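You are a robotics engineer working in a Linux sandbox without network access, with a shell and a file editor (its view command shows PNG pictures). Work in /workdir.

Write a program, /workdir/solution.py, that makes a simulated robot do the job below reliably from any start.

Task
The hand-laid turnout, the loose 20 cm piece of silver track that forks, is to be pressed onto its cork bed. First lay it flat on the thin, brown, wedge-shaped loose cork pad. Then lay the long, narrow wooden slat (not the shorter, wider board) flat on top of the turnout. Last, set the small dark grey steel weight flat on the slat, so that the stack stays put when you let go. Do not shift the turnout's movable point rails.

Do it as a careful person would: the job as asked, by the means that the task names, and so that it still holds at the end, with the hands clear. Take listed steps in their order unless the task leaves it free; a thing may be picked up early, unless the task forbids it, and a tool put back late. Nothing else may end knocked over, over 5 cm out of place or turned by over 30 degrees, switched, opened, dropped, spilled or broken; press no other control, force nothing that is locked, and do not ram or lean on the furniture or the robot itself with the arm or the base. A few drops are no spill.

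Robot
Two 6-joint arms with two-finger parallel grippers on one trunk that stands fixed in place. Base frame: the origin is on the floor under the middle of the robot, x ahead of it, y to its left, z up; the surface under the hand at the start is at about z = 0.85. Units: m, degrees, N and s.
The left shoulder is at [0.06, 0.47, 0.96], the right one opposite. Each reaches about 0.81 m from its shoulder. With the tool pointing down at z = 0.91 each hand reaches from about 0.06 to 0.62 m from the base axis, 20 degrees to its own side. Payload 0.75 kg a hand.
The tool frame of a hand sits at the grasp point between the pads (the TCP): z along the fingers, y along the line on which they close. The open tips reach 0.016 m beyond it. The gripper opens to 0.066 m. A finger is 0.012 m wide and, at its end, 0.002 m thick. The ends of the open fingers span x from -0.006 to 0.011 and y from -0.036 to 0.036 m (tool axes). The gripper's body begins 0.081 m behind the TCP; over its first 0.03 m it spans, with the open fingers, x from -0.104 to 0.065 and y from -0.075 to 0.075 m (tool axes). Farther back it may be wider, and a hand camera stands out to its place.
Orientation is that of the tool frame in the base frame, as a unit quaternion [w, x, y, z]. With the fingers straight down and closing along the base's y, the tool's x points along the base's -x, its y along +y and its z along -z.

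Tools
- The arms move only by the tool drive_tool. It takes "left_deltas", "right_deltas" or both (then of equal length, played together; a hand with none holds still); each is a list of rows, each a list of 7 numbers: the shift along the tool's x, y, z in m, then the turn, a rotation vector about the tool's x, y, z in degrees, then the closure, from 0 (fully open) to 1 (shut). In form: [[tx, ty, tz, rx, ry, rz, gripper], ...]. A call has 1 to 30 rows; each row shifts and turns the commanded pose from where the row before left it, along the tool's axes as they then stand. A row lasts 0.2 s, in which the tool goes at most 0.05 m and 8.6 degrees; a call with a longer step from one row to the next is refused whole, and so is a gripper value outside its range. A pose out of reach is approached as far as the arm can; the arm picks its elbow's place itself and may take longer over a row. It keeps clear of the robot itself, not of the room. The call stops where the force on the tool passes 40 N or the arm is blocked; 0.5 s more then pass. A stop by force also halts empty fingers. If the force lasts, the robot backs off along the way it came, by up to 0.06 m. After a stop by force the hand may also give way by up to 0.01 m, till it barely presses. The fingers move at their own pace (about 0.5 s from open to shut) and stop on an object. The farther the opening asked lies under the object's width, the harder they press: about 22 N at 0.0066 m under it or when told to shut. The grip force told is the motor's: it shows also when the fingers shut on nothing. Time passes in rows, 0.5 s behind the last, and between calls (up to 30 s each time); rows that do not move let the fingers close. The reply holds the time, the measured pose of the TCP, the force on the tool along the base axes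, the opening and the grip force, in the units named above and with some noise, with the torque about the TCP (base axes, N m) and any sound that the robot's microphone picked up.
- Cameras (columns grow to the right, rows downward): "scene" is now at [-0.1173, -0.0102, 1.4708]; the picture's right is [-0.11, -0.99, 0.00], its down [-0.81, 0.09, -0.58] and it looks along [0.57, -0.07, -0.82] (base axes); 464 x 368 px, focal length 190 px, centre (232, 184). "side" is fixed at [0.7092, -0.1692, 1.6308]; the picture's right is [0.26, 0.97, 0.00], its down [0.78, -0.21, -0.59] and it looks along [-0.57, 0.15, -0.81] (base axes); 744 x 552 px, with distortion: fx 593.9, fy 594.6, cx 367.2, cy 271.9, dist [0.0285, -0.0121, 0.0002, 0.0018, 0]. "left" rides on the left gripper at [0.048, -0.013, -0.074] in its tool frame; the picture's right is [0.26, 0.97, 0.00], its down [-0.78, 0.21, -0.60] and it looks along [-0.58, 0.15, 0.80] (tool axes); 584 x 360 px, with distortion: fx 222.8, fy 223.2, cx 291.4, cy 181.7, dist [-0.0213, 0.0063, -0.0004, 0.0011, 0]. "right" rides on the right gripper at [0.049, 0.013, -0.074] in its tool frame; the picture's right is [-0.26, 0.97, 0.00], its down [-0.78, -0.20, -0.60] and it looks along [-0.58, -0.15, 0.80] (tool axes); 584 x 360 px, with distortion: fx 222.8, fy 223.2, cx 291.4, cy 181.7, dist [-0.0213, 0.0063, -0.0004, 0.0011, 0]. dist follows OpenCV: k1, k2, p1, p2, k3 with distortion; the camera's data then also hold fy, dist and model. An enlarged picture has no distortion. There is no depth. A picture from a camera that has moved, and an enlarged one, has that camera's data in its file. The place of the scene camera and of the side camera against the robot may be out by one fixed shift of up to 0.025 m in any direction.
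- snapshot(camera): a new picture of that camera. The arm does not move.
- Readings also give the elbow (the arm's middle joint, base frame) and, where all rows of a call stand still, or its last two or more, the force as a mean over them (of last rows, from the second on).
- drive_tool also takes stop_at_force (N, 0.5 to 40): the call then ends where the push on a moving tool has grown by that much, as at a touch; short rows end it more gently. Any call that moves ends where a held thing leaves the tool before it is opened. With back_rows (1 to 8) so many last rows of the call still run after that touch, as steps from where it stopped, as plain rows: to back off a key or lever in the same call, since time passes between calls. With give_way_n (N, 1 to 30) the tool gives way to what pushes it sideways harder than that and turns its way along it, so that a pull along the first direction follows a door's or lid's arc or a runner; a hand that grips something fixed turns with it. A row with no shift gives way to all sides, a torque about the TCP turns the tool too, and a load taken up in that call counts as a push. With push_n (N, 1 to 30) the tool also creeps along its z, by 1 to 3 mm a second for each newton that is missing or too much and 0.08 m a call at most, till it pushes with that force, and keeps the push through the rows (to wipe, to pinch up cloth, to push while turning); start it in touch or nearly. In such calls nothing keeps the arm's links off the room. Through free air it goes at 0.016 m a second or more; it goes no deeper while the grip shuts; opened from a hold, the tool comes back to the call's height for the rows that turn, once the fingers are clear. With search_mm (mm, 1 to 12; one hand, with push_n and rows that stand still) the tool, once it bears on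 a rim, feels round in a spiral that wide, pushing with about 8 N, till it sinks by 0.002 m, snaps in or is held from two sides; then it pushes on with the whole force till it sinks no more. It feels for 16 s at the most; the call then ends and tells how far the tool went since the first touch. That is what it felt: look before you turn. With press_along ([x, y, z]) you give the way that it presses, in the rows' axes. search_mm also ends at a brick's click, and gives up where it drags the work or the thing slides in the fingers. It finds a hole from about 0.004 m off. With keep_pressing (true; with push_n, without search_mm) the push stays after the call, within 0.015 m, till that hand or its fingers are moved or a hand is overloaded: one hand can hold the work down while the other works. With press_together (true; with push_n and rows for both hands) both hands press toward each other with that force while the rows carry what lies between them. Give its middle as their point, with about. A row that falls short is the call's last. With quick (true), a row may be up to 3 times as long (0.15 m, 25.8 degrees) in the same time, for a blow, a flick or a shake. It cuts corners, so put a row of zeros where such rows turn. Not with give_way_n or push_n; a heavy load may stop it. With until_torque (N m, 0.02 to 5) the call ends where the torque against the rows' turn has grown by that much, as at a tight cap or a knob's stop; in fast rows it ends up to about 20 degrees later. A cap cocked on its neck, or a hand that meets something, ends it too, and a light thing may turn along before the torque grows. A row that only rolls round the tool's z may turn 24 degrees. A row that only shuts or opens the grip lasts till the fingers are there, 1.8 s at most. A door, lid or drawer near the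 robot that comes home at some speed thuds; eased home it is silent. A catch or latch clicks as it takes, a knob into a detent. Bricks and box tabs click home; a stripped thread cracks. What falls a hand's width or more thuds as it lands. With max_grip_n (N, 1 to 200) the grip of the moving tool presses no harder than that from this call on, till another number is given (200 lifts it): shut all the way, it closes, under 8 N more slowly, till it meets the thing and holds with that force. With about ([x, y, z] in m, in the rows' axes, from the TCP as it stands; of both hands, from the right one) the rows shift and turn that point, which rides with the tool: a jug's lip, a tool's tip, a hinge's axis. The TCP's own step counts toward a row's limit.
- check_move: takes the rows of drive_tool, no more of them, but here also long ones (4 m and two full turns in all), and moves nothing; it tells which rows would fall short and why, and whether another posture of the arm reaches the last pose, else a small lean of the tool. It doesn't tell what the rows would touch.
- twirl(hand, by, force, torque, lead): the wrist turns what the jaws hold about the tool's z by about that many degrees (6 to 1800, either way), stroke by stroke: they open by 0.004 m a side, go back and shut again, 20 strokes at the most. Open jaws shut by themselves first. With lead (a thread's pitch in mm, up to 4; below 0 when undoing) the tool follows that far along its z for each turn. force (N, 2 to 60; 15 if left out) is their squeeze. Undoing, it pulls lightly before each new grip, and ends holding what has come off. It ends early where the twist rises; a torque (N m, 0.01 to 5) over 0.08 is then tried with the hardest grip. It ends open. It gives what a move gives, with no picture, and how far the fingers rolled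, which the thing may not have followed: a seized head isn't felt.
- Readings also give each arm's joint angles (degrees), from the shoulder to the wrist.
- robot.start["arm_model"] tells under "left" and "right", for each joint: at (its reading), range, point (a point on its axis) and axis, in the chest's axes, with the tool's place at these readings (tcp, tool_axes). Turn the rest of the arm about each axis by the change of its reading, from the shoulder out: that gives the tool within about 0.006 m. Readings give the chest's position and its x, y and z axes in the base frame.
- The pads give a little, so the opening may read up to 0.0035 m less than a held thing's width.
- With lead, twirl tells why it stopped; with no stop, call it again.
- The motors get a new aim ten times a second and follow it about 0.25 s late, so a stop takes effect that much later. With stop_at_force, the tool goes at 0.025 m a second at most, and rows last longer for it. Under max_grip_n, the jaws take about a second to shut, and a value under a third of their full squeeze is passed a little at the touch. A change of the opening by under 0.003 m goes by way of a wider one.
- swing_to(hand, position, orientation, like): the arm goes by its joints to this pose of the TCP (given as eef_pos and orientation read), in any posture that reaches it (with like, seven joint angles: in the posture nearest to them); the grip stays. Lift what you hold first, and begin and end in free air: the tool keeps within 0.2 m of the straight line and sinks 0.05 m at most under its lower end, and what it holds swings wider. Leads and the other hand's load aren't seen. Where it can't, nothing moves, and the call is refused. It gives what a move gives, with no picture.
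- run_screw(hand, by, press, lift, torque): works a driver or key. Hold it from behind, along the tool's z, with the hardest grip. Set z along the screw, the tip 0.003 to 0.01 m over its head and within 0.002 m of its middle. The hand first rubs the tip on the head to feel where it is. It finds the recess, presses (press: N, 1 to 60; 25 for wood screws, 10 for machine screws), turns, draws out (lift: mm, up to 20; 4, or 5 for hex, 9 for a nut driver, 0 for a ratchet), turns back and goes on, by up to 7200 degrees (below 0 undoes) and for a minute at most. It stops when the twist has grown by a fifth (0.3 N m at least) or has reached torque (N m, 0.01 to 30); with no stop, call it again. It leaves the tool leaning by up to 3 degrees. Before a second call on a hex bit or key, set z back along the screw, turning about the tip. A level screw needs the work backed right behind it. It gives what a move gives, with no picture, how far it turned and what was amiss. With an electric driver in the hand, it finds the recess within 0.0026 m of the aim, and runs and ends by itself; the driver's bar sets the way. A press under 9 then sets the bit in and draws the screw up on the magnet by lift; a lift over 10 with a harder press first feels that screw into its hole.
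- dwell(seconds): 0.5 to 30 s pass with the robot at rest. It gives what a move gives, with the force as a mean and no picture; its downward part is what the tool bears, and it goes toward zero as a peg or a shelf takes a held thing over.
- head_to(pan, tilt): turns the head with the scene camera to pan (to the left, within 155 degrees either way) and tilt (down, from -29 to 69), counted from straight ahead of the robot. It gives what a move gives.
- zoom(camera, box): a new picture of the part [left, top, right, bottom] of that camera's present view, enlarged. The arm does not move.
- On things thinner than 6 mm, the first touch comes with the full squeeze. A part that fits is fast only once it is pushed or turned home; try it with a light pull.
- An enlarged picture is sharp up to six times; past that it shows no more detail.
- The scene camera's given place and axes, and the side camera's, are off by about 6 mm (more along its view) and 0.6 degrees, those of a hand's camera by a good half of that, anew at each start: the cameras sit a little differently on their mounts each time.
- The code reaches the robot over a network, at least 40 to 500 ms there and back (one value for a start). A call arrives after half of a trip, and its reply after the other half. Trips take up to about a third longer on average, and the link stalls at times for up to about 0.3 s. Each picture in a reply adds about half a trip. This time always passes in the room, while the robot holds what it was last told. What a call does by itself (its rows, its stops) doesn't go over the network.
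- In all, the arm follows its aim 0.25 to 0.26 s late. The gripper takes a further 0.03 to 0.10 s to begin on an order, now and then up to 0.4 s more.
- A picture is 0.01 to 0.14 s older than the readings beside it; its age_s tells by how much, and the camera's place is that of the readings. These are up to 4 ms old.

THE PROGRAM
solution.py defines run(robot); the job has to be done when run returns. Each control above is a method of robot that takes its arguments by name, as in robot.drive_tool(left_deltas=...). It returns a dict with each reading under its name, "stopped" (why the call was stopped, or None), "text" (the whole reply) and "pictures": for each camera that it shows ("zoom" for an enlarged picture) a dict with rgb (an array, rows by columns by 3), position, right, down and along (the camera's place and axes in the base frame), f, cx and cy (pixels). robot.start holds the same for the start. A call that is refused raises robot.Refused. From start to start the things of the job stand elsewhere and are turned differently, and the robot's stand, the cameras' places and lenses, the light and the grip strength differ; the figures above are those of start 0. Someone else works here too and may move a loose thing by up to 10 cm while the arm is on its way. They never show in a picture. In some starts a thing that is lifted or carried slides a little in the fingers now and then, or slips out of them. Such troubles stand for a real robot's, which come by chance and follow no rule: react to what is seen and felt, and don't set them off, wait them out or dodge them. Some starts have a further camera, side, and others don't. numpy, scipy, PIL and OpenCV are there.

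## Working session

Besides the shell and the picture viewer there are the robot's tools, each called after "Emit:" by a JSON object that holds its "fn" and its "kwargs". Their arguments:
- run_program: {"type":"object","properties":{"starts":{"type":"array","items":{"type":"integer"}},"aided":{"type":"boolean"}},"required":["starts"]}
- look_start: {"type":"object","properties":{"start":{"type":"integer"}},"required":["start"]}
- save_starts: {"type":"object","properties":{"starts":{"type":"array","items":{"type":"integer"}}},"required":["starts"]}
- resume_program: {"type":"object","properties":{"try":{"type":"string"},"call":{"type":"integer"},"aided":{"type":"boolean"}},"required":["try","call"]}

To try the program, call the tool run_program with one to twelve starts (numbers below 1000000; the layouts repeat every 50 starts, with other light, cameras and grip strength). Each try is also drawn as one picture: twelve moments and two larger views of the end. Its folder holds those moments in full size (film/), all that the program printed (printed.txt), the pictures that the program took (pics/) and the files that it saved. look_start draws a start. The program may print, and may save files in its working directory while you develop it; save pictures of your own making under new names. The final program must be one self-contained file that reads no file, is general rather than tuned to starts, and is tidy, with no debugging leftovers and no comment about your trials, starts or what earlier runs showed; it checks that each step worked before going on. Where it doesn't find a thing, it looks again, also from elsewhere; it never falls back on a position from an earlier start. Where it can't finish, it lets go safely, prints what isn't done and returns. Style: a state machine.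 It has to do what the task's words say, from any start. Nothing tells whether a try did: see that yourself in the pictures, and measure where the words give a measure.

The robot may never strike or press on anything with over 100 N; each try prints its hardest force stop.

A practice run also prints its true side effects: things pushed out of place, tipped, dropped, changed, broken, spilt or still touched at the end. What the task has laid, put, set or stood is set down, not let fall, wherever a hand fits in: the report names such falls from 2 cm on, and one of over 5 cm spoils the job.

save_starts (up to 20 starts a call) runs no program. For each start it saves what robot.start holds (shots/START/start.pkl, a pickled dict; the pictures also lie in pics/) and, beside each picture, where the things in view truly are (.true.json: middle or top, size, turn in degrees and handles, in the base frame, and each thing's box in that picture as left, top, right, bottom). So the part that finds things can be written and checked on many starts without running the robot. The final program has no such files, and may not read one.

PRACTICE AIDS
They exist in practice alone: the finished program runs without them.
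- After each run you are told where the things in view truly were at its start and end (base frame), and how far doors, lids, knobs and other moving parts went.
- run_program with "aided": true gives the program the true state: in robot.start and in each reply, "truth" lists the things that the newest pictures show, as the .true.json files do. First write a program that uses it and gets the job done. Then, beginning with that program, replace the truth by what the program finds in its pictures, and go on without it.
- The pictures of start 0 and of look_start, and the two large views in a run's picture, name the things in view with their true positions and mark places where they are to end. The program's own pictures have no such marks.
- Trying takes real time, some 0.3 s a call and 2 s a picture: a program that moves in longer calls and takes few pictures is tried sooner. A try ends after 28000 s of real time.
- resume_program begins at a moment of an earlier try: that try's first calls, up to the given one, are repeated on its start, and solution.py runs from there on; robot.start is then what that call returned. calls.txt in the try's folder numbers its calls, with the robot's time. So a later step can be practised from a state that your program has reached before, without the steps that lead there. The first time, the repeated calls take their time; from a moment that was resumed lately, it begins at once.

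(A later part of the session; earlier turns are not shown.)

```bash
cd /workdir && cat t94.py && cat t93.py && grep -n "gauge_points" -A25 src/c_job.py | head -120
```

```text
import pickle,numpy as np,cv2,json
from solution import *
from t91 import pic
def throw(view, frame):
    cell = 0.00025
    xs, ys = np.arange(-0.014, 0.016, cell), np.arange(-0.02, 0.02, cell)
    colours, _ = view.sample(plane_points(frame, xs, ys), view.log, view.clear)
    crosswise = np.linalg.norm((blur(colours, 1.5) - cv2.GaussianBlur(colours, (0, 0), 1.5, sigmaY=7)) @ (HUES * (W, 1, 1)), axis=2)

    def ends(profiles, length):
        """How well something of this length stands out, for each place of its middle."""
        half, smooth = round(length / 2 / cell), cv2.blur(profiles, (8, 1))
        at = lambda shift: smooth[:, 60 + shift:100 + shift]
        return sum(np.log((at(side * (half - 4)) + E) / (at(side * (half + 4)) + E)) for side in (1, -1))

    bar = ends(cv2.blur(crosswise, (1, 13))[16:56], L)
    row, column = np.unravel_index(bar.argmax(), bar.shape)
    ties = ends(crosswise[row + 34:row + 66].mean(0, keepdims=True), 0.0172)
    return (column - ties.argmax()) * cell * 1e3, bar.max(), ties.max(), row
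D=pickle.load(open('pts.pkl','rb'))
for W,E,L in ((1,0.01,0.022),(2,0.01,0.022),(4,0.02,0.022),(2,0.03,0.022),(2,0.1,0.022),(2,0.03,0.0225),(1,0.03,0.022)):
    R=np.array([throw(v,f) for _,_,v,f in D]); print(W,E,L,R[:,0].mean().round(2),R[:,0].std().round(2),R.min(0),R.max(0))
W,E,L=2,0.03,0.022
print([throw(v,f)[0] for _,_,v,f in D])
for d,ns in (('067_start1316',('062_left','093_right','115_right','135_right')),('071_start1304',('015_left','043_left','070_left','134_left','323_right','379_right','405_right'))):
  for n in ns:
    v=View(pic(f'runs/{d}/pics/{n}.png')); v.hide_fingers()
    best=None
    for dz in np.arange(-0.03,0.031,0.006):
        # the turnout lies under the fingers, along the tool's x
        s=1 if 'left' in n else -1
        R=np.array([[0.26*s,0.97,0],[-0.78,0.2*s,-0.6],[-0.58,0.15*s,0.8]]).T
        tool=v.pose@inverse(pose((0.048,-0.013*s,-0.074),Rotation.from_matrix(R).as_matrix()))
        g=tool@pose(TIP)@FINGERS_DOWN@pose((0.037,0,-0.014+dz/3))
        p,sc,_=TURNOUT.fit(v,g,0.008)
        if best is None or sc>best[0]: best=sc,p
    print(d,n,round(best[0],2),np.round(throw(v,best[1]@pose((-0.08,0,0.001))),2))
import glob,pickle,sys,numpy as np,cv2
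from rd import rd
import solution as S
from PIL import Image
def load(runs):
    out=[]
    for d in sorted(sum([glob.glob(f'runs/{r}_*') for r in runs],[])):
        for c,kind,v,name,*rest in rd(d,'dumps'):
            if kind=='points':
                view=S.View.__new__(S.View); view.__dict__.update(v); view.log=np.float32(view.log); out.append((d[5:],c,view,rest[0]))
    return out
if __name__=='__main__':
    D=load(['073']); pickle.dump(D,open('pts.pkl','wb')); print(len(D))
    xs,ys=np.arange(-0.025,0.025,0.00025),np.arange(-0.02,0.02,0.00025)
    T=[]
    for d,c,v,f in D:
        col,_=v.sample(S.plane_points(f,xs,ys),v.log,v.clear); T.append(np.clip(np.exp(col)-4,0,255))
    while len(T)%10: T.append(T[0]*0)
    Image.fromarray(np.uint8(np.vstack([np.hstack(T[i:i+10]) for i in range(0,len(T),10)]))).save('v_pts.png')
37:    def gauge_points(self):
38-        """Measures in an enlarged picture how far the throw bar, which moves the point rails, stands out."""
39-        frame = self.places[TURNOUT] @ pose((-0.08, 0, 0.001))
40-        whole = self._view(self.whole)
41-        middle, size = whole.project(frame[:3, 3]), np.array(whole.log.shape[1::-1]) / 6
42-        box = [int(value) for value in (*(middle - size / 2), *(middle + size / 2))]
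43-        view = self._view(self.robot.zoom(camera="scene", box=box)["pictures"]["zoom"])
44-        note(dump=('points', view, 'turnout', frame))
45-
46-    def calibrate(self, hand_views):
47-        """Corrects the camera's tilt by pictures of the hands' cameras and its height by the things' sizes."""
48-        equations = [self.bench.register(view, search=True) for view in hand_views]
49-        self.tilt = turn(camera_tilt([equation for equation in equations if equation]))
50-        self._draw_map()
51-        for _ in range(2):
52-            scale = np.mean([shape.apparent_size(self.bench) or 1 for shape in (TURNOUT, SLAT)])
53-            self.rise += (self.bench.eye[2] - BENCH_Z) * (1 / scale - 1)
54-            note('calibrated', [e is not None for e in equations], turn_vector(self.tilt), round(scale, 4))
55-            self._draw_map()
56-
57-    def locate(self, view, least=0.66):
58-        """Seeks the things that are still missing in a map, from the top of the stack down."""
59-        for shape in STACK[::-1]:
60-            if shape not in self.places:
61-                self._seek(shape, view, least)
62-            if shape in self.places:
--
522:            scene.gauge_points()
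523-        shape, *later = scene.unseated()
524-        in_the_way = scene.load_on(shape, scene.places[shape]) + [
525-            other for other in later if other in scene.places
526-            and overlap(other.footprint(scene.places[other], 0.008), shape.footprint(scene.seat(shape)))]
527-        shape = max(in_the_way, key=STACK.index, default=shape)
528-        # Fingers that take a thing off the stack may drag what is under it, so that has to be seen bare again.
529-        aside = bool(in_the_way) or bool(scene.under(shape, 0.005))
530-        if shape is WEIGHT and self.weight_tipped:
531-            options, self.weight_tipped = plan_tipping(scene, self.arms, self.failed), False
532-        else:
533-            options = plan_transfer(scene, self.arms, shape, aside, self.failed)
534-        if shape is SLAT and aside and not scene.under(SLAT, -0.008 if self.slat_missed else -0.003):
535-            options, self.slat_missed = options + plan_sliding(scene, self.arms, self.failed), False
536-        if not aside:
537-            options = self.draw_nearer(shape, options) or options
538-        cost, *plan = min(options, key=lambda option: option[0], default=(np.inf,))
539-        if np.isinf(cost):
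540-            raise Trouble(f"no hand can bring the {shape.name} to its place")
541-        note('PLAN', shape.name, plan[0].arm.side, 'offset', round(plan[0].offset, 3), 'flip', plan[0].flip, 'pitch', plan[0].pitch, plan[2], plan[1][:3, 3], round(yaw_of(plan[1])), 'cost %.1f' % cost, 'endwise' * bool(plan[0].endwise))
542-        self.grip, self.goal, self.purpose = plan
543-        self.carries += 1
544-        return self.approach
545-
546-    def approach(self):
547-        """Brings the open fingers down over the thing, looking twice whether it is still there."""
```

```bash
cd /workdir && wc -l src/*.py && cat src/a_base.py && cat mkfinal.py build.sh ed.py
```

```text
   319 src/a_base.py
   201 src/a_shapes.py
   332 src/b_arm.py
   718 src/c_job.py
    26 src/dev.py
    50 src/exp_drop.py
    41 src/x_collect.py
    16 src/x_draw.py
    33 src/x_drop.py
    39 src/x_grasp.py
    21 src/x_ident.py
    42 src/x_inject.py
    32 src/x_knock.py
    36 src/x_odd.py
    68 src/x_pinch.py
    28 src/x_pitch.py
    72 src/x_stick.py
    15 src/x_taper.py
  2089 total
import copy
from itertools import product

import cv2
import numpy as np
from scipy.optimize import least_squares
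from scipy.spatial.transform import Rotation

BENCH_Z = 0.85
TIP = np.array([0.003, 0, 0.0157])     # the middle between the fingertips, from the TCP
HAND_LENGTH = 0.2                      # from the wrist to the TCP
FULL_OPENING = 0.066


# ---------------------------------------------------------------- poses (4 x 4 matrices)

def pose(position=(0, 0, 0), rotation=np.eye(3)):
    matrix = np.eye(4)
    matrix[:3, :3], matrix[:3, 3] = rotation, position
    return matrix


def turn(vector):
    """Rotation matrix of a rotation vector in degrees."""
    return cv2.Rodrigues(np.radians(np.array(vector, float)))[0]


def turn_vector(rotation):
    return Rotation.from_matrix(rotation).as_rotvec(degrees=True)


def level_pose(x, y, z, yaw):
    return pose((x, y, z), turn((0, 0, yaw)))


def yaw_of(matrix):
    return np.degrees(np.arctan2(matrix[1, 0], matrix[0, 0]))


def wrap(angle, period=360):
    return (angle + period / 2) % period - period / 2


def raised(matrix, height):
    return pose((0, 0, height)) @ matrix


def carry(matrix, points):
    return np.asarray(points, float) @ matrix[:3, :3].T + matrix[:3, 3]


def inverse(matrix):
    return np.linalg.inv(matrix)


def gap(a, b):
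    """Shift (m) and turn (degrees) that lead from pose a to pose b."""
    return b[:3, 3] - a[:3, 3], turn_vector(b[:3, :3] @ a[:3, :3].T)


def between(a, b, share):
    shift, spin = gap(a, b)
    return pose(a[:3, 3] + share * shift, turn(share * spin) @ a[:3, :3])


FINGERS_DOWN = pose(rotation=np.diag([-1.0, 1.0, -1.0]))


# ---------------------------------------------------------------- pictures

def blur(image, sigma):
    return cv2.GaussianBlur(image, (0, 0), sigma)


def masked_blur(image, mask, sigma):
    mask = np.float32(mask if image.ndim == 2 else np.dstack([mask] * 3))
    return blur(image * mask, sigma) / (blur(mask, sigma) + 1e-4)


def disc(radius):
    return cv2.getStructuringElement(cv2.MORPH_ELLIPSE, (2 * radius + 1, 2 * radius + 1))


def shrink(mask, radius):
    return cv2.erode(mask.astype(np.uint8), disc(radius)) > 0


def grow(mask, radius):
    return cv2.dilate(mask.astype(np.uint8), disc(radius)) > 0


LATTICE = np.stack(np.meshgrid(*[np.linspace(-1, 1, 11)] * 3), -1).reshape(-1, 3)


def plane_points(frame, xs, ys):
    """A grid in the xy plane of a frame: rows run along x, columns along y."""
    x, y = np.meshgrid(xs, ys, indexing="ij")
    return carry(frame, np.stack([x, y, np.zeros_like(x)], -1))


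class View:
    """A picture, as logarithms of its colours, with the camera that took it."""

    def __init__(self, picture):
        self.log = np.log(np.asarray(picture["rgb"], np.float32) + 4)
        axes = np.array([picture["right"], picture["down"], picture["along"]], float).T
        self.pose = pose(picture["position"], Rotation.from_matrix(axes).as_matrix())
        self.focal = np.array([picture["f"], picture.get("fy", picture["f"])], float)
        self.centre = np.array([picture["cx"], picture["cy"]], float) - 0.5
        self.distortion = np.array(picture.get("dist", np.zeros(5)), float)
        self.clear = np.ones(self.log.shape[:2], bool)

    @property
    def eye(self):
        return self.pose[:3, 3]

    def project(self, points):
        local = carry(inverse(self.pose), points)
        depth = np.maximum(local[..., 2], 1e-3)
        x, y = local[..., 0] / depth, local[..., 1] / depth
        k1, k2, p1, p2, k3 = self.distortion
        r = np.minimum(x * x + y * y, 4)
        gain = 1 + r * (k1 + r * (k2 + r * k3))
        bent = [x * gain + 2 * p1 * x * y + p2 * (r + 2 * x * x),
                y * gain + 2 * p2 * x * y + p1 * (r + 2 * y * y)]
        return np.stack(bent, -1) * self.focal + self.centre

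    def covered_by(self, points):
        """The pixels that a convex body with these corners hides."""
        hull = cv2.convexHull(np.round(self.project(points)).astype(np.int32))
        return cv2.fillConvexPoly(np.zeros(self.clear.shape, np.uint8), hull, 1) > 0

    def without(self, points):
        """The same view with a convex body left out."""
        view = copy.copy(self)
        view.clear = self.clear & ~self.covered_by(points)
        return view

    def hide_fingers(self):
        """Leaves out the large dark parts that reach in from the picture's lower edge."""
        light = blur(self.log.mean(2), 1)
        dark = grow(shrink(light < np.percentile(light, 90) - 1.05, 3), 3)
        labels = cv2.connectedComponents(dark.astype(np.uint8))[1]
        self.clear = ~grow(dark & np.isin(labels, labels[-1]), 2)

    def fit_fingers(self, opening):
        """Moves a hand's camera, placed in the hand's frame, to where the fingers' outline fits; returns how well."""
        edges = []
        for side in (1, -1):
            flare = 0.083 if side * self.eye[1] > 0 else 0.21
            outline = np.array([[(-1.3 - 30 * flare, 0, -14), (-1.3 - 3 * flare, 0, 13)], [(0.4, 0, 16), (5.6, 0, 16)],
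                                [(9.5, 2, 13), (13.3, 8, -4)]])
            edges += list(((outline / 1000 + (0, opening / 2, 0)) * (1, side, 1))[:, ::side])
        rim = np.array([np.linspace(*edge, 7) for edge in edges])
        along = np.diff(self.project(np.array(edges)), axis=1)
        outward = along[..., ::-1] * (1, -1) / np.linalg.norm(along, axis=2, keepdims=True)
        for span, sigma in ((0.011, 3), (0.003, 1.5), (0.0008, 1.2)):
            light = blur(np.exp(self.log).mean(2), sigma)
            steps = np.stack([cv2.Sobel(light, -1, 1, 0), cv2.Sobel(light, -1, 0, 1)], -1)
            strongest = cv2.dilate(np.linalg.norm(steps, axis=2), disc(int(2 * sigma)))
            steps /= np.hypot(strongest, 3 / sigma * cv2.erode(light, disc(int(3 * sigma))))[..., None]
            pixels = self.project(rim.reshape(-1, 3) - span * LATTICE[:, None]).astype(np.float32)
            found = cv2.remap(steps, pixels, None, cv2.INTER_LINEAR).reshape(-1, *rim.shape[:2], 2)
            support = (found * outward).sum(3).mean((1, 2))
            self.pose = pose(span * LATTICE[support.argmax()]) @ self.pose
        return support.max()

    def sample(self, points, image, mask):
        """The image at a grid of points in space, and which of them lie inside the mask."""
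        pixels = self.project(points).astype(np.float32)
        values = cv2.remap(image, pixels, None, cv2.INTER_LINEAR, borderMode=cv2.BORDER_REPLICATE)
        return values, cv2.remap(mask.astype(np.float32), pixels, None, cv2.INTER_LINEAR) > 0.99


def bare_wood(log, valid):
    """Pixels that have the colour of the bench top and lie on no sharp edge."""
    log = blur(log, 0.8)
    light, warmth = log.mean(2), log[..., 0] - log[..., 2]
    top = np.percentile(light[valid], 85)
    usual = np.median(warmth[valid & (light > top - 0.3)])
    slope = np.hypot(cv2.Sobel(light, -1, 1, 0), cv2.Sobel(light, -1, 0, 1)) / 8
    wood = valid & (light > top - 0.7) & (warmth > usual - 0.22) & (warmth < usual + 0.3)
    return shrink(wood & (slope < 0.05), 2)


def grain(grey, mask, sigma):
    """The wood's fine pattern, freed from lighting and contrast."""
    detail = (masked_blur(grey, mask, sigma) - masked_blur(grey, mask, 3 * sigma)) * mask
    return detail / (np.sqrt(masked_blur(detail * detail, mask, 6 * sigma)) + 0.003)


def pose_jacobian(rays, slope_x, slope_y):
    """How a picture laid onto the bench changes as its camera shifts and turns."""
    shift = np.stack([slope_x, slope_y, -(slope_x * rays[:, 0] + slope_y * rays[:, 1]) / rays[:, 2]], 1)
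    return np.hstack([shift, np.cross(rays, shift)])


class BenchMap(View):
    """The scene camera's views joined into one that looks straight down, a pixel to a millimetre.

    The grain of the bench top in it tells where a hand's camera truly is.
    """

    XS = np.arange(0.12, 0.70, 0.001)
    YS = np.arange(-0.50, 0.52, 0.001)

    def __init__(self, views):
        eye = views[0].eye
        self.points = plane_points(pose((0, 0, BENCH_Z)), self.XS, self.YS)
        total, weights = 0, 0
        for view in views:
            colours, seen = view.sample(self.points, view.log, view.clear)
            weight = cv2.distanceTransform(seen.astype(np.uint8), cv2.DIST_L2, 3) ** 2
            total, weights = total + colours * weight[..., None], weights + weight
        super().__init__({"rgb": np.exp(total / (weights[..., None] + 1e-6)) - 4, "position": eye,
                          "right": (0, 1, 0), "down": (1, 0, 0), "along": (0, 0, -1),
                          "f": 1000 * (eye[2] - BENCH_Z), "cx": 1000 * (eye[1] - self.YS[0]) + 0.5,
                          "cy": 1000 * (eye[0] - self.XS[0]) + 0.5})
        self.clear = weights > 0
        self.wood = bare_wood(self.log, self.clear)
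        self.grey = self.log.mean(2)
        self.colour = np.median(self.log[self.wood], 0)
        bright = shrink(blur(self.grey, 1.5) > self.colour.mean() - 0.3, 5)
        _, labels, stats, _ = cv2.connectedComponentsWithStats(bright.astype(np.uint8))
        largest = cv2.findNonZero((labels == 1 + stats[1:, cv2.CC_STAT_AREA].argmax()).astype(np.uint8))
        self.clear &= grow(cv2.fillConvexPoly(np.zeros(labels.shape, np.uint8), cv2.convexHull(largest), 1), 5)
        self.wood &= self.clear
        self.log = np.log(blur(np.exp(self.log), 0.9))      # evens out the black speckles that sharpening leaves

    def distance_to(self, mask):
        """A function that tells how far places (complex) are from the marked part of the map."""
        distance = cv2.distanceTransform((~mask).astype(np.uint8), cv2.DIST_L2, 3) / 1000

        def look_up(places):
            rows = np.clip((1000 * (places.real - self.XS[0])).astype(int), 0, len(self.XS) - 1)
            columns = np.clip((1000 * (places.imag - self.YS[0])).astype(int), 0, len(self.YS) - 1)
            return distance[rows, columns]
        return look_up

    def _window(self, view, cell):
        """Points, grey values and wood mask of the map under a camera, in cells of `cell` mm."""
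        height = view.eye[2] - BENCH_Z
        middle = view.eye - 0.6 * height * view.pose[:3, 2] / view.pose[2, 2]
        reach = min(0.3, 1.7 * height)
        spans = []
        for axis, centre in zip((self.XS, self.YS), middle):
            first, last = np.searchsorted(axis, (centre - reach, centre + reach))
            spans.append(slice(first, last - (last - first) % cell))
        parts = [layer[tuple(spans)].astype(np.float32) for layer in (self.points, self.grey, self.wood)]
        points, grey, wood = [cv2.resize(part, None, fx=1 / cell, fy=1 / cell, interpolation=cv2.INTER_AREA)
                              for part in parts]
        return points, grey, wood > 0.99

    @staticmethod
    def _lay(view, grey, wood, points):
        """A hand's picture laid onto the bench, without the parts that are too far off to be sharp."""
        values, valid = view.sample(points, grey, wood)
        rays = points - view.eye
        footprint = np.linalg.norm(rays, axis=2) * (rays @ view.pose[:3, 2]) / -rays[..., 2] / view.focal[0]
        return values, valid & (footprint < 0.004)

    def _search(self, view, grey, wood):
        """Moves the view to where its grain fits best, within 6 cm and 6 degrees."""
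        cell, margin = 3, 20
        points, map_grey, map_wood = self._window(view, cell)
        pattern = np.pad(grain(map_grey, map_wood, 1.5), margin)
        start, best = view.pose, (-1, view.pose)
        for yaw in (-6, -3, 0, 3, 6):
            view.pose = pose(start[:3, 3], turn((0, 0, yaw)) @ start[:3, :3])
            values, valid = self._lay(view, blur(grey, 1), wood, points)
            patch = grain(values, valid, 1.5)
            energy = cv2.matchTemplate(pattern ** 2, valid.astype(np.float32), cv2.TM_CCORR)
            score = cv2.matchTemplate(pattern, patch, cv2.TM_CCORR) / np.sqrt((energy + 10) * ((patch ** 2).sum() + 10))
            row, column = np.unravel_index(score.argmax(), score.shape)
            if score.max() > best[0]:
                best = score.max(), pose(np.array([row - margin, column - margin, 0]) * cell / 1000) @ view.pose
        view.pose = best[1]

    def register(self, view, search=False):
        """Corrects the view's pose by the grain.

        Returns the normal equations of the last step, or None if the grain does not match. Their
        unknowns are the camera's shift and turn and the tilt of the camera that made the map.
        """
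        grey, wood = view.log.mean(2), bare_wood(view.log, view.clear)
        if search:
            self._search(view, grey, wood)
        for cell, sigma in ((3, 1.3), (2, 1.0), (1, 1.1)):
            points, map_grey, map_wood = self._window(view, cell)
            smooth = blur(grey, max(0.3, 0.27e-3 * cell * view.focal[0] / (view.eye[2] - BENCH_Z)))
            for _ in range(8):
                values, valid = self._lay(view, smooth, wood, points)
                valid &= map_wood
                used = shrink(valid, 1)
                if used.sum() * cell ** 2 < 2000:
                    return None
                seen, known = grain(values, valid, sigma), grain(map_grey, valid, sigma)
                slopes = [cv2.Sobel(seen + known, -1, dx, 1 - dx)[used] / (0.016 * cell) for dx in (0, 1)]
                jacobian = np.hstack([pose_jacobian(points[used] - view.eye, *slopes),
                                      -pose_jacobian(points[used] - self.eye, *slopes)[:, 3:5]])
                weighted = jacobian / (0.1 + masked_blur((seen - known) ** 2, valid, 4)[used, None])
                matrix, vector = weighted.T @ jacobian, weighted.T @ (seen - known)[used]
                step = 1.5 * np.linalg.solve(matrix[:6, :6], vector[:6])
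                if np.abs(step[:3]).max() > 0.25 * (view.eye[2] - BENCH_Z):
                    return None
                view.pose = pose(view.eye + step[:3], turn(np.degrees(step[3:])) @ view.pose[:3, :3])
                if np.abs(step[:3]).max() < 5e-5 * cell and np.abs(step[3:]).max() < 3e-4 * cell:
                    break
        return (matrix, vector) if np.corrcoef(seen[used], known[used])[0, 1] > 0.45 else None


def camera_tilt(equations):
    """The turn of the map's camera that makes the map agree best with several registered views."""
    matrix, vector = np.eye(2) / np.radians(0.2) ** 2, np.zeros(2)
    for full, right in equations:
        coupling = full[6:, :6] @ np.linalg.inv(full[:6, :6])
        matrix += full[6:, 6:] - coupling @ full[:6, 6:]
        vector += right[6:] - coupling @ right[:6]
    return np.append(np.degrees(np.linalg.solve(matrix, vector)), 0)
import re
head = '''"""Presses a hand-laid turnout onto its cork bed: turnout on the pad, slat on the turnout, weight on the slat.

The head's camera gives a map of the bench, on which the four things are found by outline and colour.
The arms' readings are not exact enough for such thin things, so each hand finds its true pose by
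matching the wood grain in its own camera against that map. `Job` is the state machine: it surveys
the bench, carries the lowest thing that is not yet on its seat, and surveys again until all is seen
to be in place. Any trouble leads back to a fresh survey.
"""

'''
tail = '''

def run(robot):
    Job(robot).run()
'''
body = ''.join(open('src/' + n).read() for n in ('a_base.py', 'a_shapes.py', 'b_arm.py', 'c_job.py'))
body = ''.join(l for l in body.splitlines(True) if not re.match(r'\s*note\(', l))
open('solution.py', 'w').write(head + body + tail)
cd /workdir/src; cat a_base.py a_shapes.py b_arm.py c_job.py dev.py > ../solution.py; python3 -m py_compile ../solution.py
def sub(f,a,b):
    s=open(f).read(); assert s.count(a)==1,(f,a,s.count(a))
    open(f,'w').write(s.replace(a,b))
A,C,B,Z='src/a_shapes.py','src/c_job.py','src/b_arm.py','src/a_base.py'
```

```bash
cd /workdir && sed -n 1,230p src/c_job.py
```

```text
# ---------------------------------------------------------------- the bench as a whole

class Scene:
    """What the head's camera shows: the map of the bench and the places of the things on it."""

    CLUTTER_HEIGHT = 0.032
    # How far a thing may lie from its seat: lengthwise, sideways and turned.
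    LEEWAY = {TURNOUT: (0.019, 0.0065, 5), SLAT: (0.014, 0.0045, 4), WEIGHT: (0.014, 0.0045, 12)}

    def __init__(self, robot):
        self.robot, self.places, self.earlier = robot, {}, {}
        robot.head_to(pan=0, tilt=52)
        self.whole = robot.snapshot(camera="scene")["pictures"]["scene"]
        whole = View(self.whole)
        size = np.array(whole.log.shape[1::-1]) * whole.focal[0] / 740
        middles = whole.project([(0.37, 0.215, BENCH_Z), (0.37, -0.205, BENCH_Z)])
        self.boxes = [[int(value) for value in (*(middle - size / 2), *(middle + size / 2))] for middle in middles]
        self.tilt, self.rise = np.eye(3), 0.0
        self.grey_before = None     # the grey parts of the map when the turnout was last seen uncovered
        self.photograph()

    def photograph(self):
        self.pictures = [self.robot.zoom(camera="scene", box=box)["pictures"]["zoom"] for box in self.boxes]
        self.earlier, self.places = {**self.earlier, **self.places}, {}
        self._draw_map()

    def _view(self, picture):
        view = View(picture)
        view.pose = pose(view.eye + (0, 0, self.rise), self.tilt @ view.pose[:3, :3])
        return view

    def _draw_map(self):
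        self.bench = BenchMap([self._view(picture) for picture in self.pictures])

    def gauge_points(self):
        """Measures in an enlarged picture how far the throw bar, which moves the point rails, stands out."""
        frame = self.places[TURNOUT] @ pose((-0.08, 0, 0.001))
        whole = self._view(self.whole)
        middle, size = whole.project(frame[:3, 3]), np.array(whole.log.shape[1::-1]) / 6
        box = [int(value) for value in (*(middle - size / 2), *(middle + size / 2))]
        view = self._view(self.robot.zoom(camera="scene", box=box)["pictures"]["zoom"])
        note(dump=('points', view, 'turnout', frame))

    def calibrate(self, hand_views):
        """Corrects the camera's tilt by pictures of the hands' cameras and its height by the things' sizes."""
        equations = [self.bench.register(view, search=True) for view in hand_views]
        self.tilt = turn(camera_tilt([equation for equation in equations if equation]))
        self._draw_map()
        for _ in range(2):
            scale = np.mean([shape.apparent_size(self.bench) or 1 for shape in (TURNOUT, SLAT)])
            self.rise += (self.bench.eye[2] - BENCH_Z) * (1 / scale - 1)
            note('calibrated', [e is not None for e in equations], turn_vector(self.tilt), round(scale, 4))
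            self._draw_map()

    def locate(self, view, least=0.66):
        """Seeks the things that are still missing in a map, from the top of the stack down."""
        for shape in STACK[::-1]:
            if shape not in self.places:
                self._seek(shape, view, least)
            if shape in self.places:
                view = view.without(shape.body(self.places[shape], 0.001))
        if TURNOUT in self.places and not self.load_on(TURNOUT, self.places[TURNOUT]):
            self.grey_before = grow(self._grey(), 4)

    def _seek(self, shape, view, least):
        earlier = self.earlier.get(shape)
        note(dump=('known', view, shape.name, earlier))
        place = shape.find(view, earlier, min(least, 0.54) if shape is WEIGHT else least)   # it may lie on its side
        if place is not None:
            place = self._rest(shape, place, view.eye)
        if earlier is not None:     # within the stack, edges crowd and hide each other: what the hands knew holds
            covered = bool(self.load_on(shape, earlier))
            if place is None:
                place = earlier if covered else None
            elif (covered or earlier[2, 3] > BENCH_Z) and shape.near(earlier, place, (0.005, 0.0035, 3)):
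                place = earlier
        if place is not None:
            self.places[shape] = place

    def _rest(self, shape, place, eye):
        """Slides a place along the line of sight until it rests on the bench or on a thing lower in the stack."""
        def at_level(level):
            sight = eye - (place @ shape.face)[:3, 3]
            x, y, _ = place[:3, 3] + sight * (level - place[2, 3]) / sight[2]
            return level_pose(x, y, level, yaw_of(place))

        for lower in STACK[:STACK.index(shape)][::-1]:
            if lower in self.earlier:
                lifted = at_level(self.earlier[lower][2, 3] + lower.height)
                if lower.near(self.earlier[lower], lifted, (lower.length / 2, lower.width / 2, np.inf)):
                    return lifted
        return at_level(BENCH_Z)

    def load_on(self, shape, place, margin=0.0):
        """The things later in the stack that lie on a thing at this place, or within a margin of it."""
        return [upper for upper in STACK[STACK.index(shape) + 1:] if upper in self.places
                and overlap(upper.footprint(self.places[upper]), shape.footprint(place, margin))
                and not (shape is TURNOUT and upper is SLAT and self._track_on_slat(place))]

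    def _track_on_slat(self, place):
        """Whether the turnout at this place shows where it crosses the slat, and thus is the upper one."""
        crossing = self.bench.covered_by(SLAT.footprint(self.places[SLAT] @ SLAT.face, -0.002))
        crossing &= self.bench.covered_by(carry(place, TURNOUT.corners))
        if WEIGHT in self.places:
            crossing &= ~self.bench.covered_by(WEIGHT.body(self.places[WEIGHT], 0.004))
        note('   crossing', crossing.sum(), np.median(self._yellowness()[crossing]) if crossing.any() else None)
        return crossing.sum() > 20 and np.median(self._yellowness()[crossing]) < -0.02

    def ground(self, shape, area):
        """The level of the highest top in an area, apart from this thing's own."""
        return max([place[2, 3] + other.height for other, place in self.places.items()
                    if other is not shape and overlap(area, other.footprint(place, 0.001))], default=BENCH_Z)

    def under(self, shape, margin):
        """The things lower in the stack that a thing, widened by a margin, lies over."""
        area = shape.footprint(self.places[shape], margin)
        return [lower for lower in STACK[:STACK.index(shape)] if overlap(area, lower.footprint(self.places[lower]))]

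    def slat_on_top(self):
        """Whether the slat lies level on what is under it, its middle well within that thing's edges."""
        return any(lower.near(self.places[lower], self.places[SLAT], (0.4 * lower.length, 0.3 * lower.width, np.inf))
                   for lower in self.under(SLAT, 0)[-1:])

    def seat(self, shape):
        """Where a thing belongs: centred on the one before it in the stack."""
        return self.places[below(shape)] @ pose((0, 0, below(shape).height))

    def _seated(self, shape):
        """Whether a thing is seen on its seat. One that already bears a load is given more leeway."""
        if shape not in self.places or below(shape) not in self.places:
            return False
        place = self.places[shape]
        leeway = np.array(self.LEEWAY[shape]) * (1.4 if self.load_on(shape, place) else 1)
        return shape.near(self.seat(shape), place, leeway) and not (shape is TURNOUT and self._track_sticks_out())

    def _yellowness(self):
        return (blur(self.bench.log, 1.5) - self.bench.colour) @ HUES[:, 1]

    def _grey(self):
        """Where the map is much less yellow than wood, as the track and the weight are."""
        return shrink(self._yellowness() < -0.1, 1)

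    def _track_sticks_out(self):
        """Whether track shows beside the slat where there was none: the covered turnout has been knocked."""
        if self.grey_before is None or WEIGHT not in self.places:
            return False
        around = self.bench.covered_by(TURNOUT.footprint(self.places[TURNOUT], 0.03))
        around &= ~self.bench.covered_by(WEIGHT.body(self.places[WEIGHT], 0.008))
        note('   sticks out', np.count_nonzero(around & self._grey() & ~self.grey_before))
        return np.count_nonzero(around & self._grey() & ~self.grey_before) > 300

    def unseated(self):
        """The things from the first one on that is not seen to lie on its seat."""
        return next((STACK[index:] for index in range(1, len(STACK)) if not self._seated(STACK[index])), ())

    def _clutter(self, size):
        """Where the map shows something other than bare wood or the job's things, at least `size` mm thick."""
        mask = shrink(grow(~self.bench.wood, 4), 4) & self.bench.clear
        for shape, place in self.places.items():
            mask &= ~self.bench.covered_by(shape.body(place, 0.007))
        return grow(shrink(mask, size // 2), size // 2 - 2)

    def room(self, *ignored):
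        """A function that tells how far places (complex) are from the bench's edge and from all other things."""
        bench = self.bench
        taken = self._clutter(8) | ~bench.clear
        for shape, place in self.places.items():
            if shape not in ignored:
                taken |= bench.covered_by(shape.footprint(place, 0.002))
        if PAD not in ignored and TURNOUT not in ignored:
            taken |= bench.covered_by(TURNOUT.footprint(self.seat(TURNOUT)))
        return bench.distance_to(taken)

    def highest_under(self, moved, way):
        """The level of the highest top that a thing passes over on its way through these places."""
        level, clutter = BENCH_Z, self._clutter(22)
        for index, place in enumerate(way):     # what only lies beside its start is no reason to lift it high
            swept = moved.footprint(raised(place, BENCH_Z - place[2, 3]), min(0.003 * (index + 1), 0.012))
            if clutter[self.bench.covered_by(swept)].any():
                return BENCH_Z + self.CLUTTER_HEIGHT
            for shape, other in self.places.items():
                if shape is not moved and overlap(swept, shape.footprint(other)):
                    level = max(level, other[2, 3] + shape.height)
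        return level


# ---------------------------------------------------------------- planning

def flat(place):
    """A place as a position and a heading, both complex."""
    return place[:3, 3] @ (1, 1j, 0), np.exp(1j * np.radians(yaw_of(place)))


class Grip:
    """How a hand takes a thing: at which of its holds, which way round, and leaning by how much."""

    def __init__(self, arm, shape, hold, flip, pitch):
        self.arm, self.shape, self.flip, self.pitch = arm, shape, flip, pitch
        self.frame, self.width = hold
        self.offset = self.frame[0, 3]
        # Held near an end or in leaning fingers, the turnout pivots and trails its other end.
        self.drags = shape is TURNOUT and (pitch != 0 or abs(self.offset) > 0.06)
        self.endwise = self.width == shape.length
        self.keys = [(shape, self.offset), (shape, self.offset, arm, flip, pitch)]

    @classmethod
    def choices(cls, arms, shape):
        return [cls(arm, shape, hold, flip, pitch) for arm in arms for hold in shape.holds
                for flip in (0, 180) for pitch in (0, -8, 8, -16, 16, -24, 24)]

    def hand(self, place):
        """The hand's pose on the thing: fingertips level with its underside, or higher on the tall weight."""
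        height = 0.0043 * abs(np.sin(np.radians(self.pitch))) + self.shape.grip_height
        lean = pose(rotation=turn((0, -self.pitch, 0)))
        return place @ self.frame @ level_pose(0, 0, height, self.flip) @ lean @ FINGERS_DOWN @ pose(-TIP)

    def cost(self, start, goal, gain=0.0):
        """How awkward it is to carry the thing between flat places (also arrays of them); infinite if impossible.

        `gain` is the reach that the hand may add at the goal by leaning.
        """
        pitch, length = np.radians(self.pitch), HAND_LENGTH + TIP[2]
        height = BENCH_Z + 0.025 + length * np.cos(pitch)
        tips = [position + flat(self.frame)[0] * heading for position, heading in (start, goal)]
        facing = flat(self.frame)[1] * (-1 if self.flip else 1)
        twists = [np.angle(heading * facing / self.arm.bearing(tip)) for tip, (_, heading) in zip(tips, (start, goal))]
        twist, swing = np.maximum(np.abs(twists[0]), np.abs(twists[1])), twists[1] - twists[0]
        longest, possible = 0, twist < np.radians(155)
```

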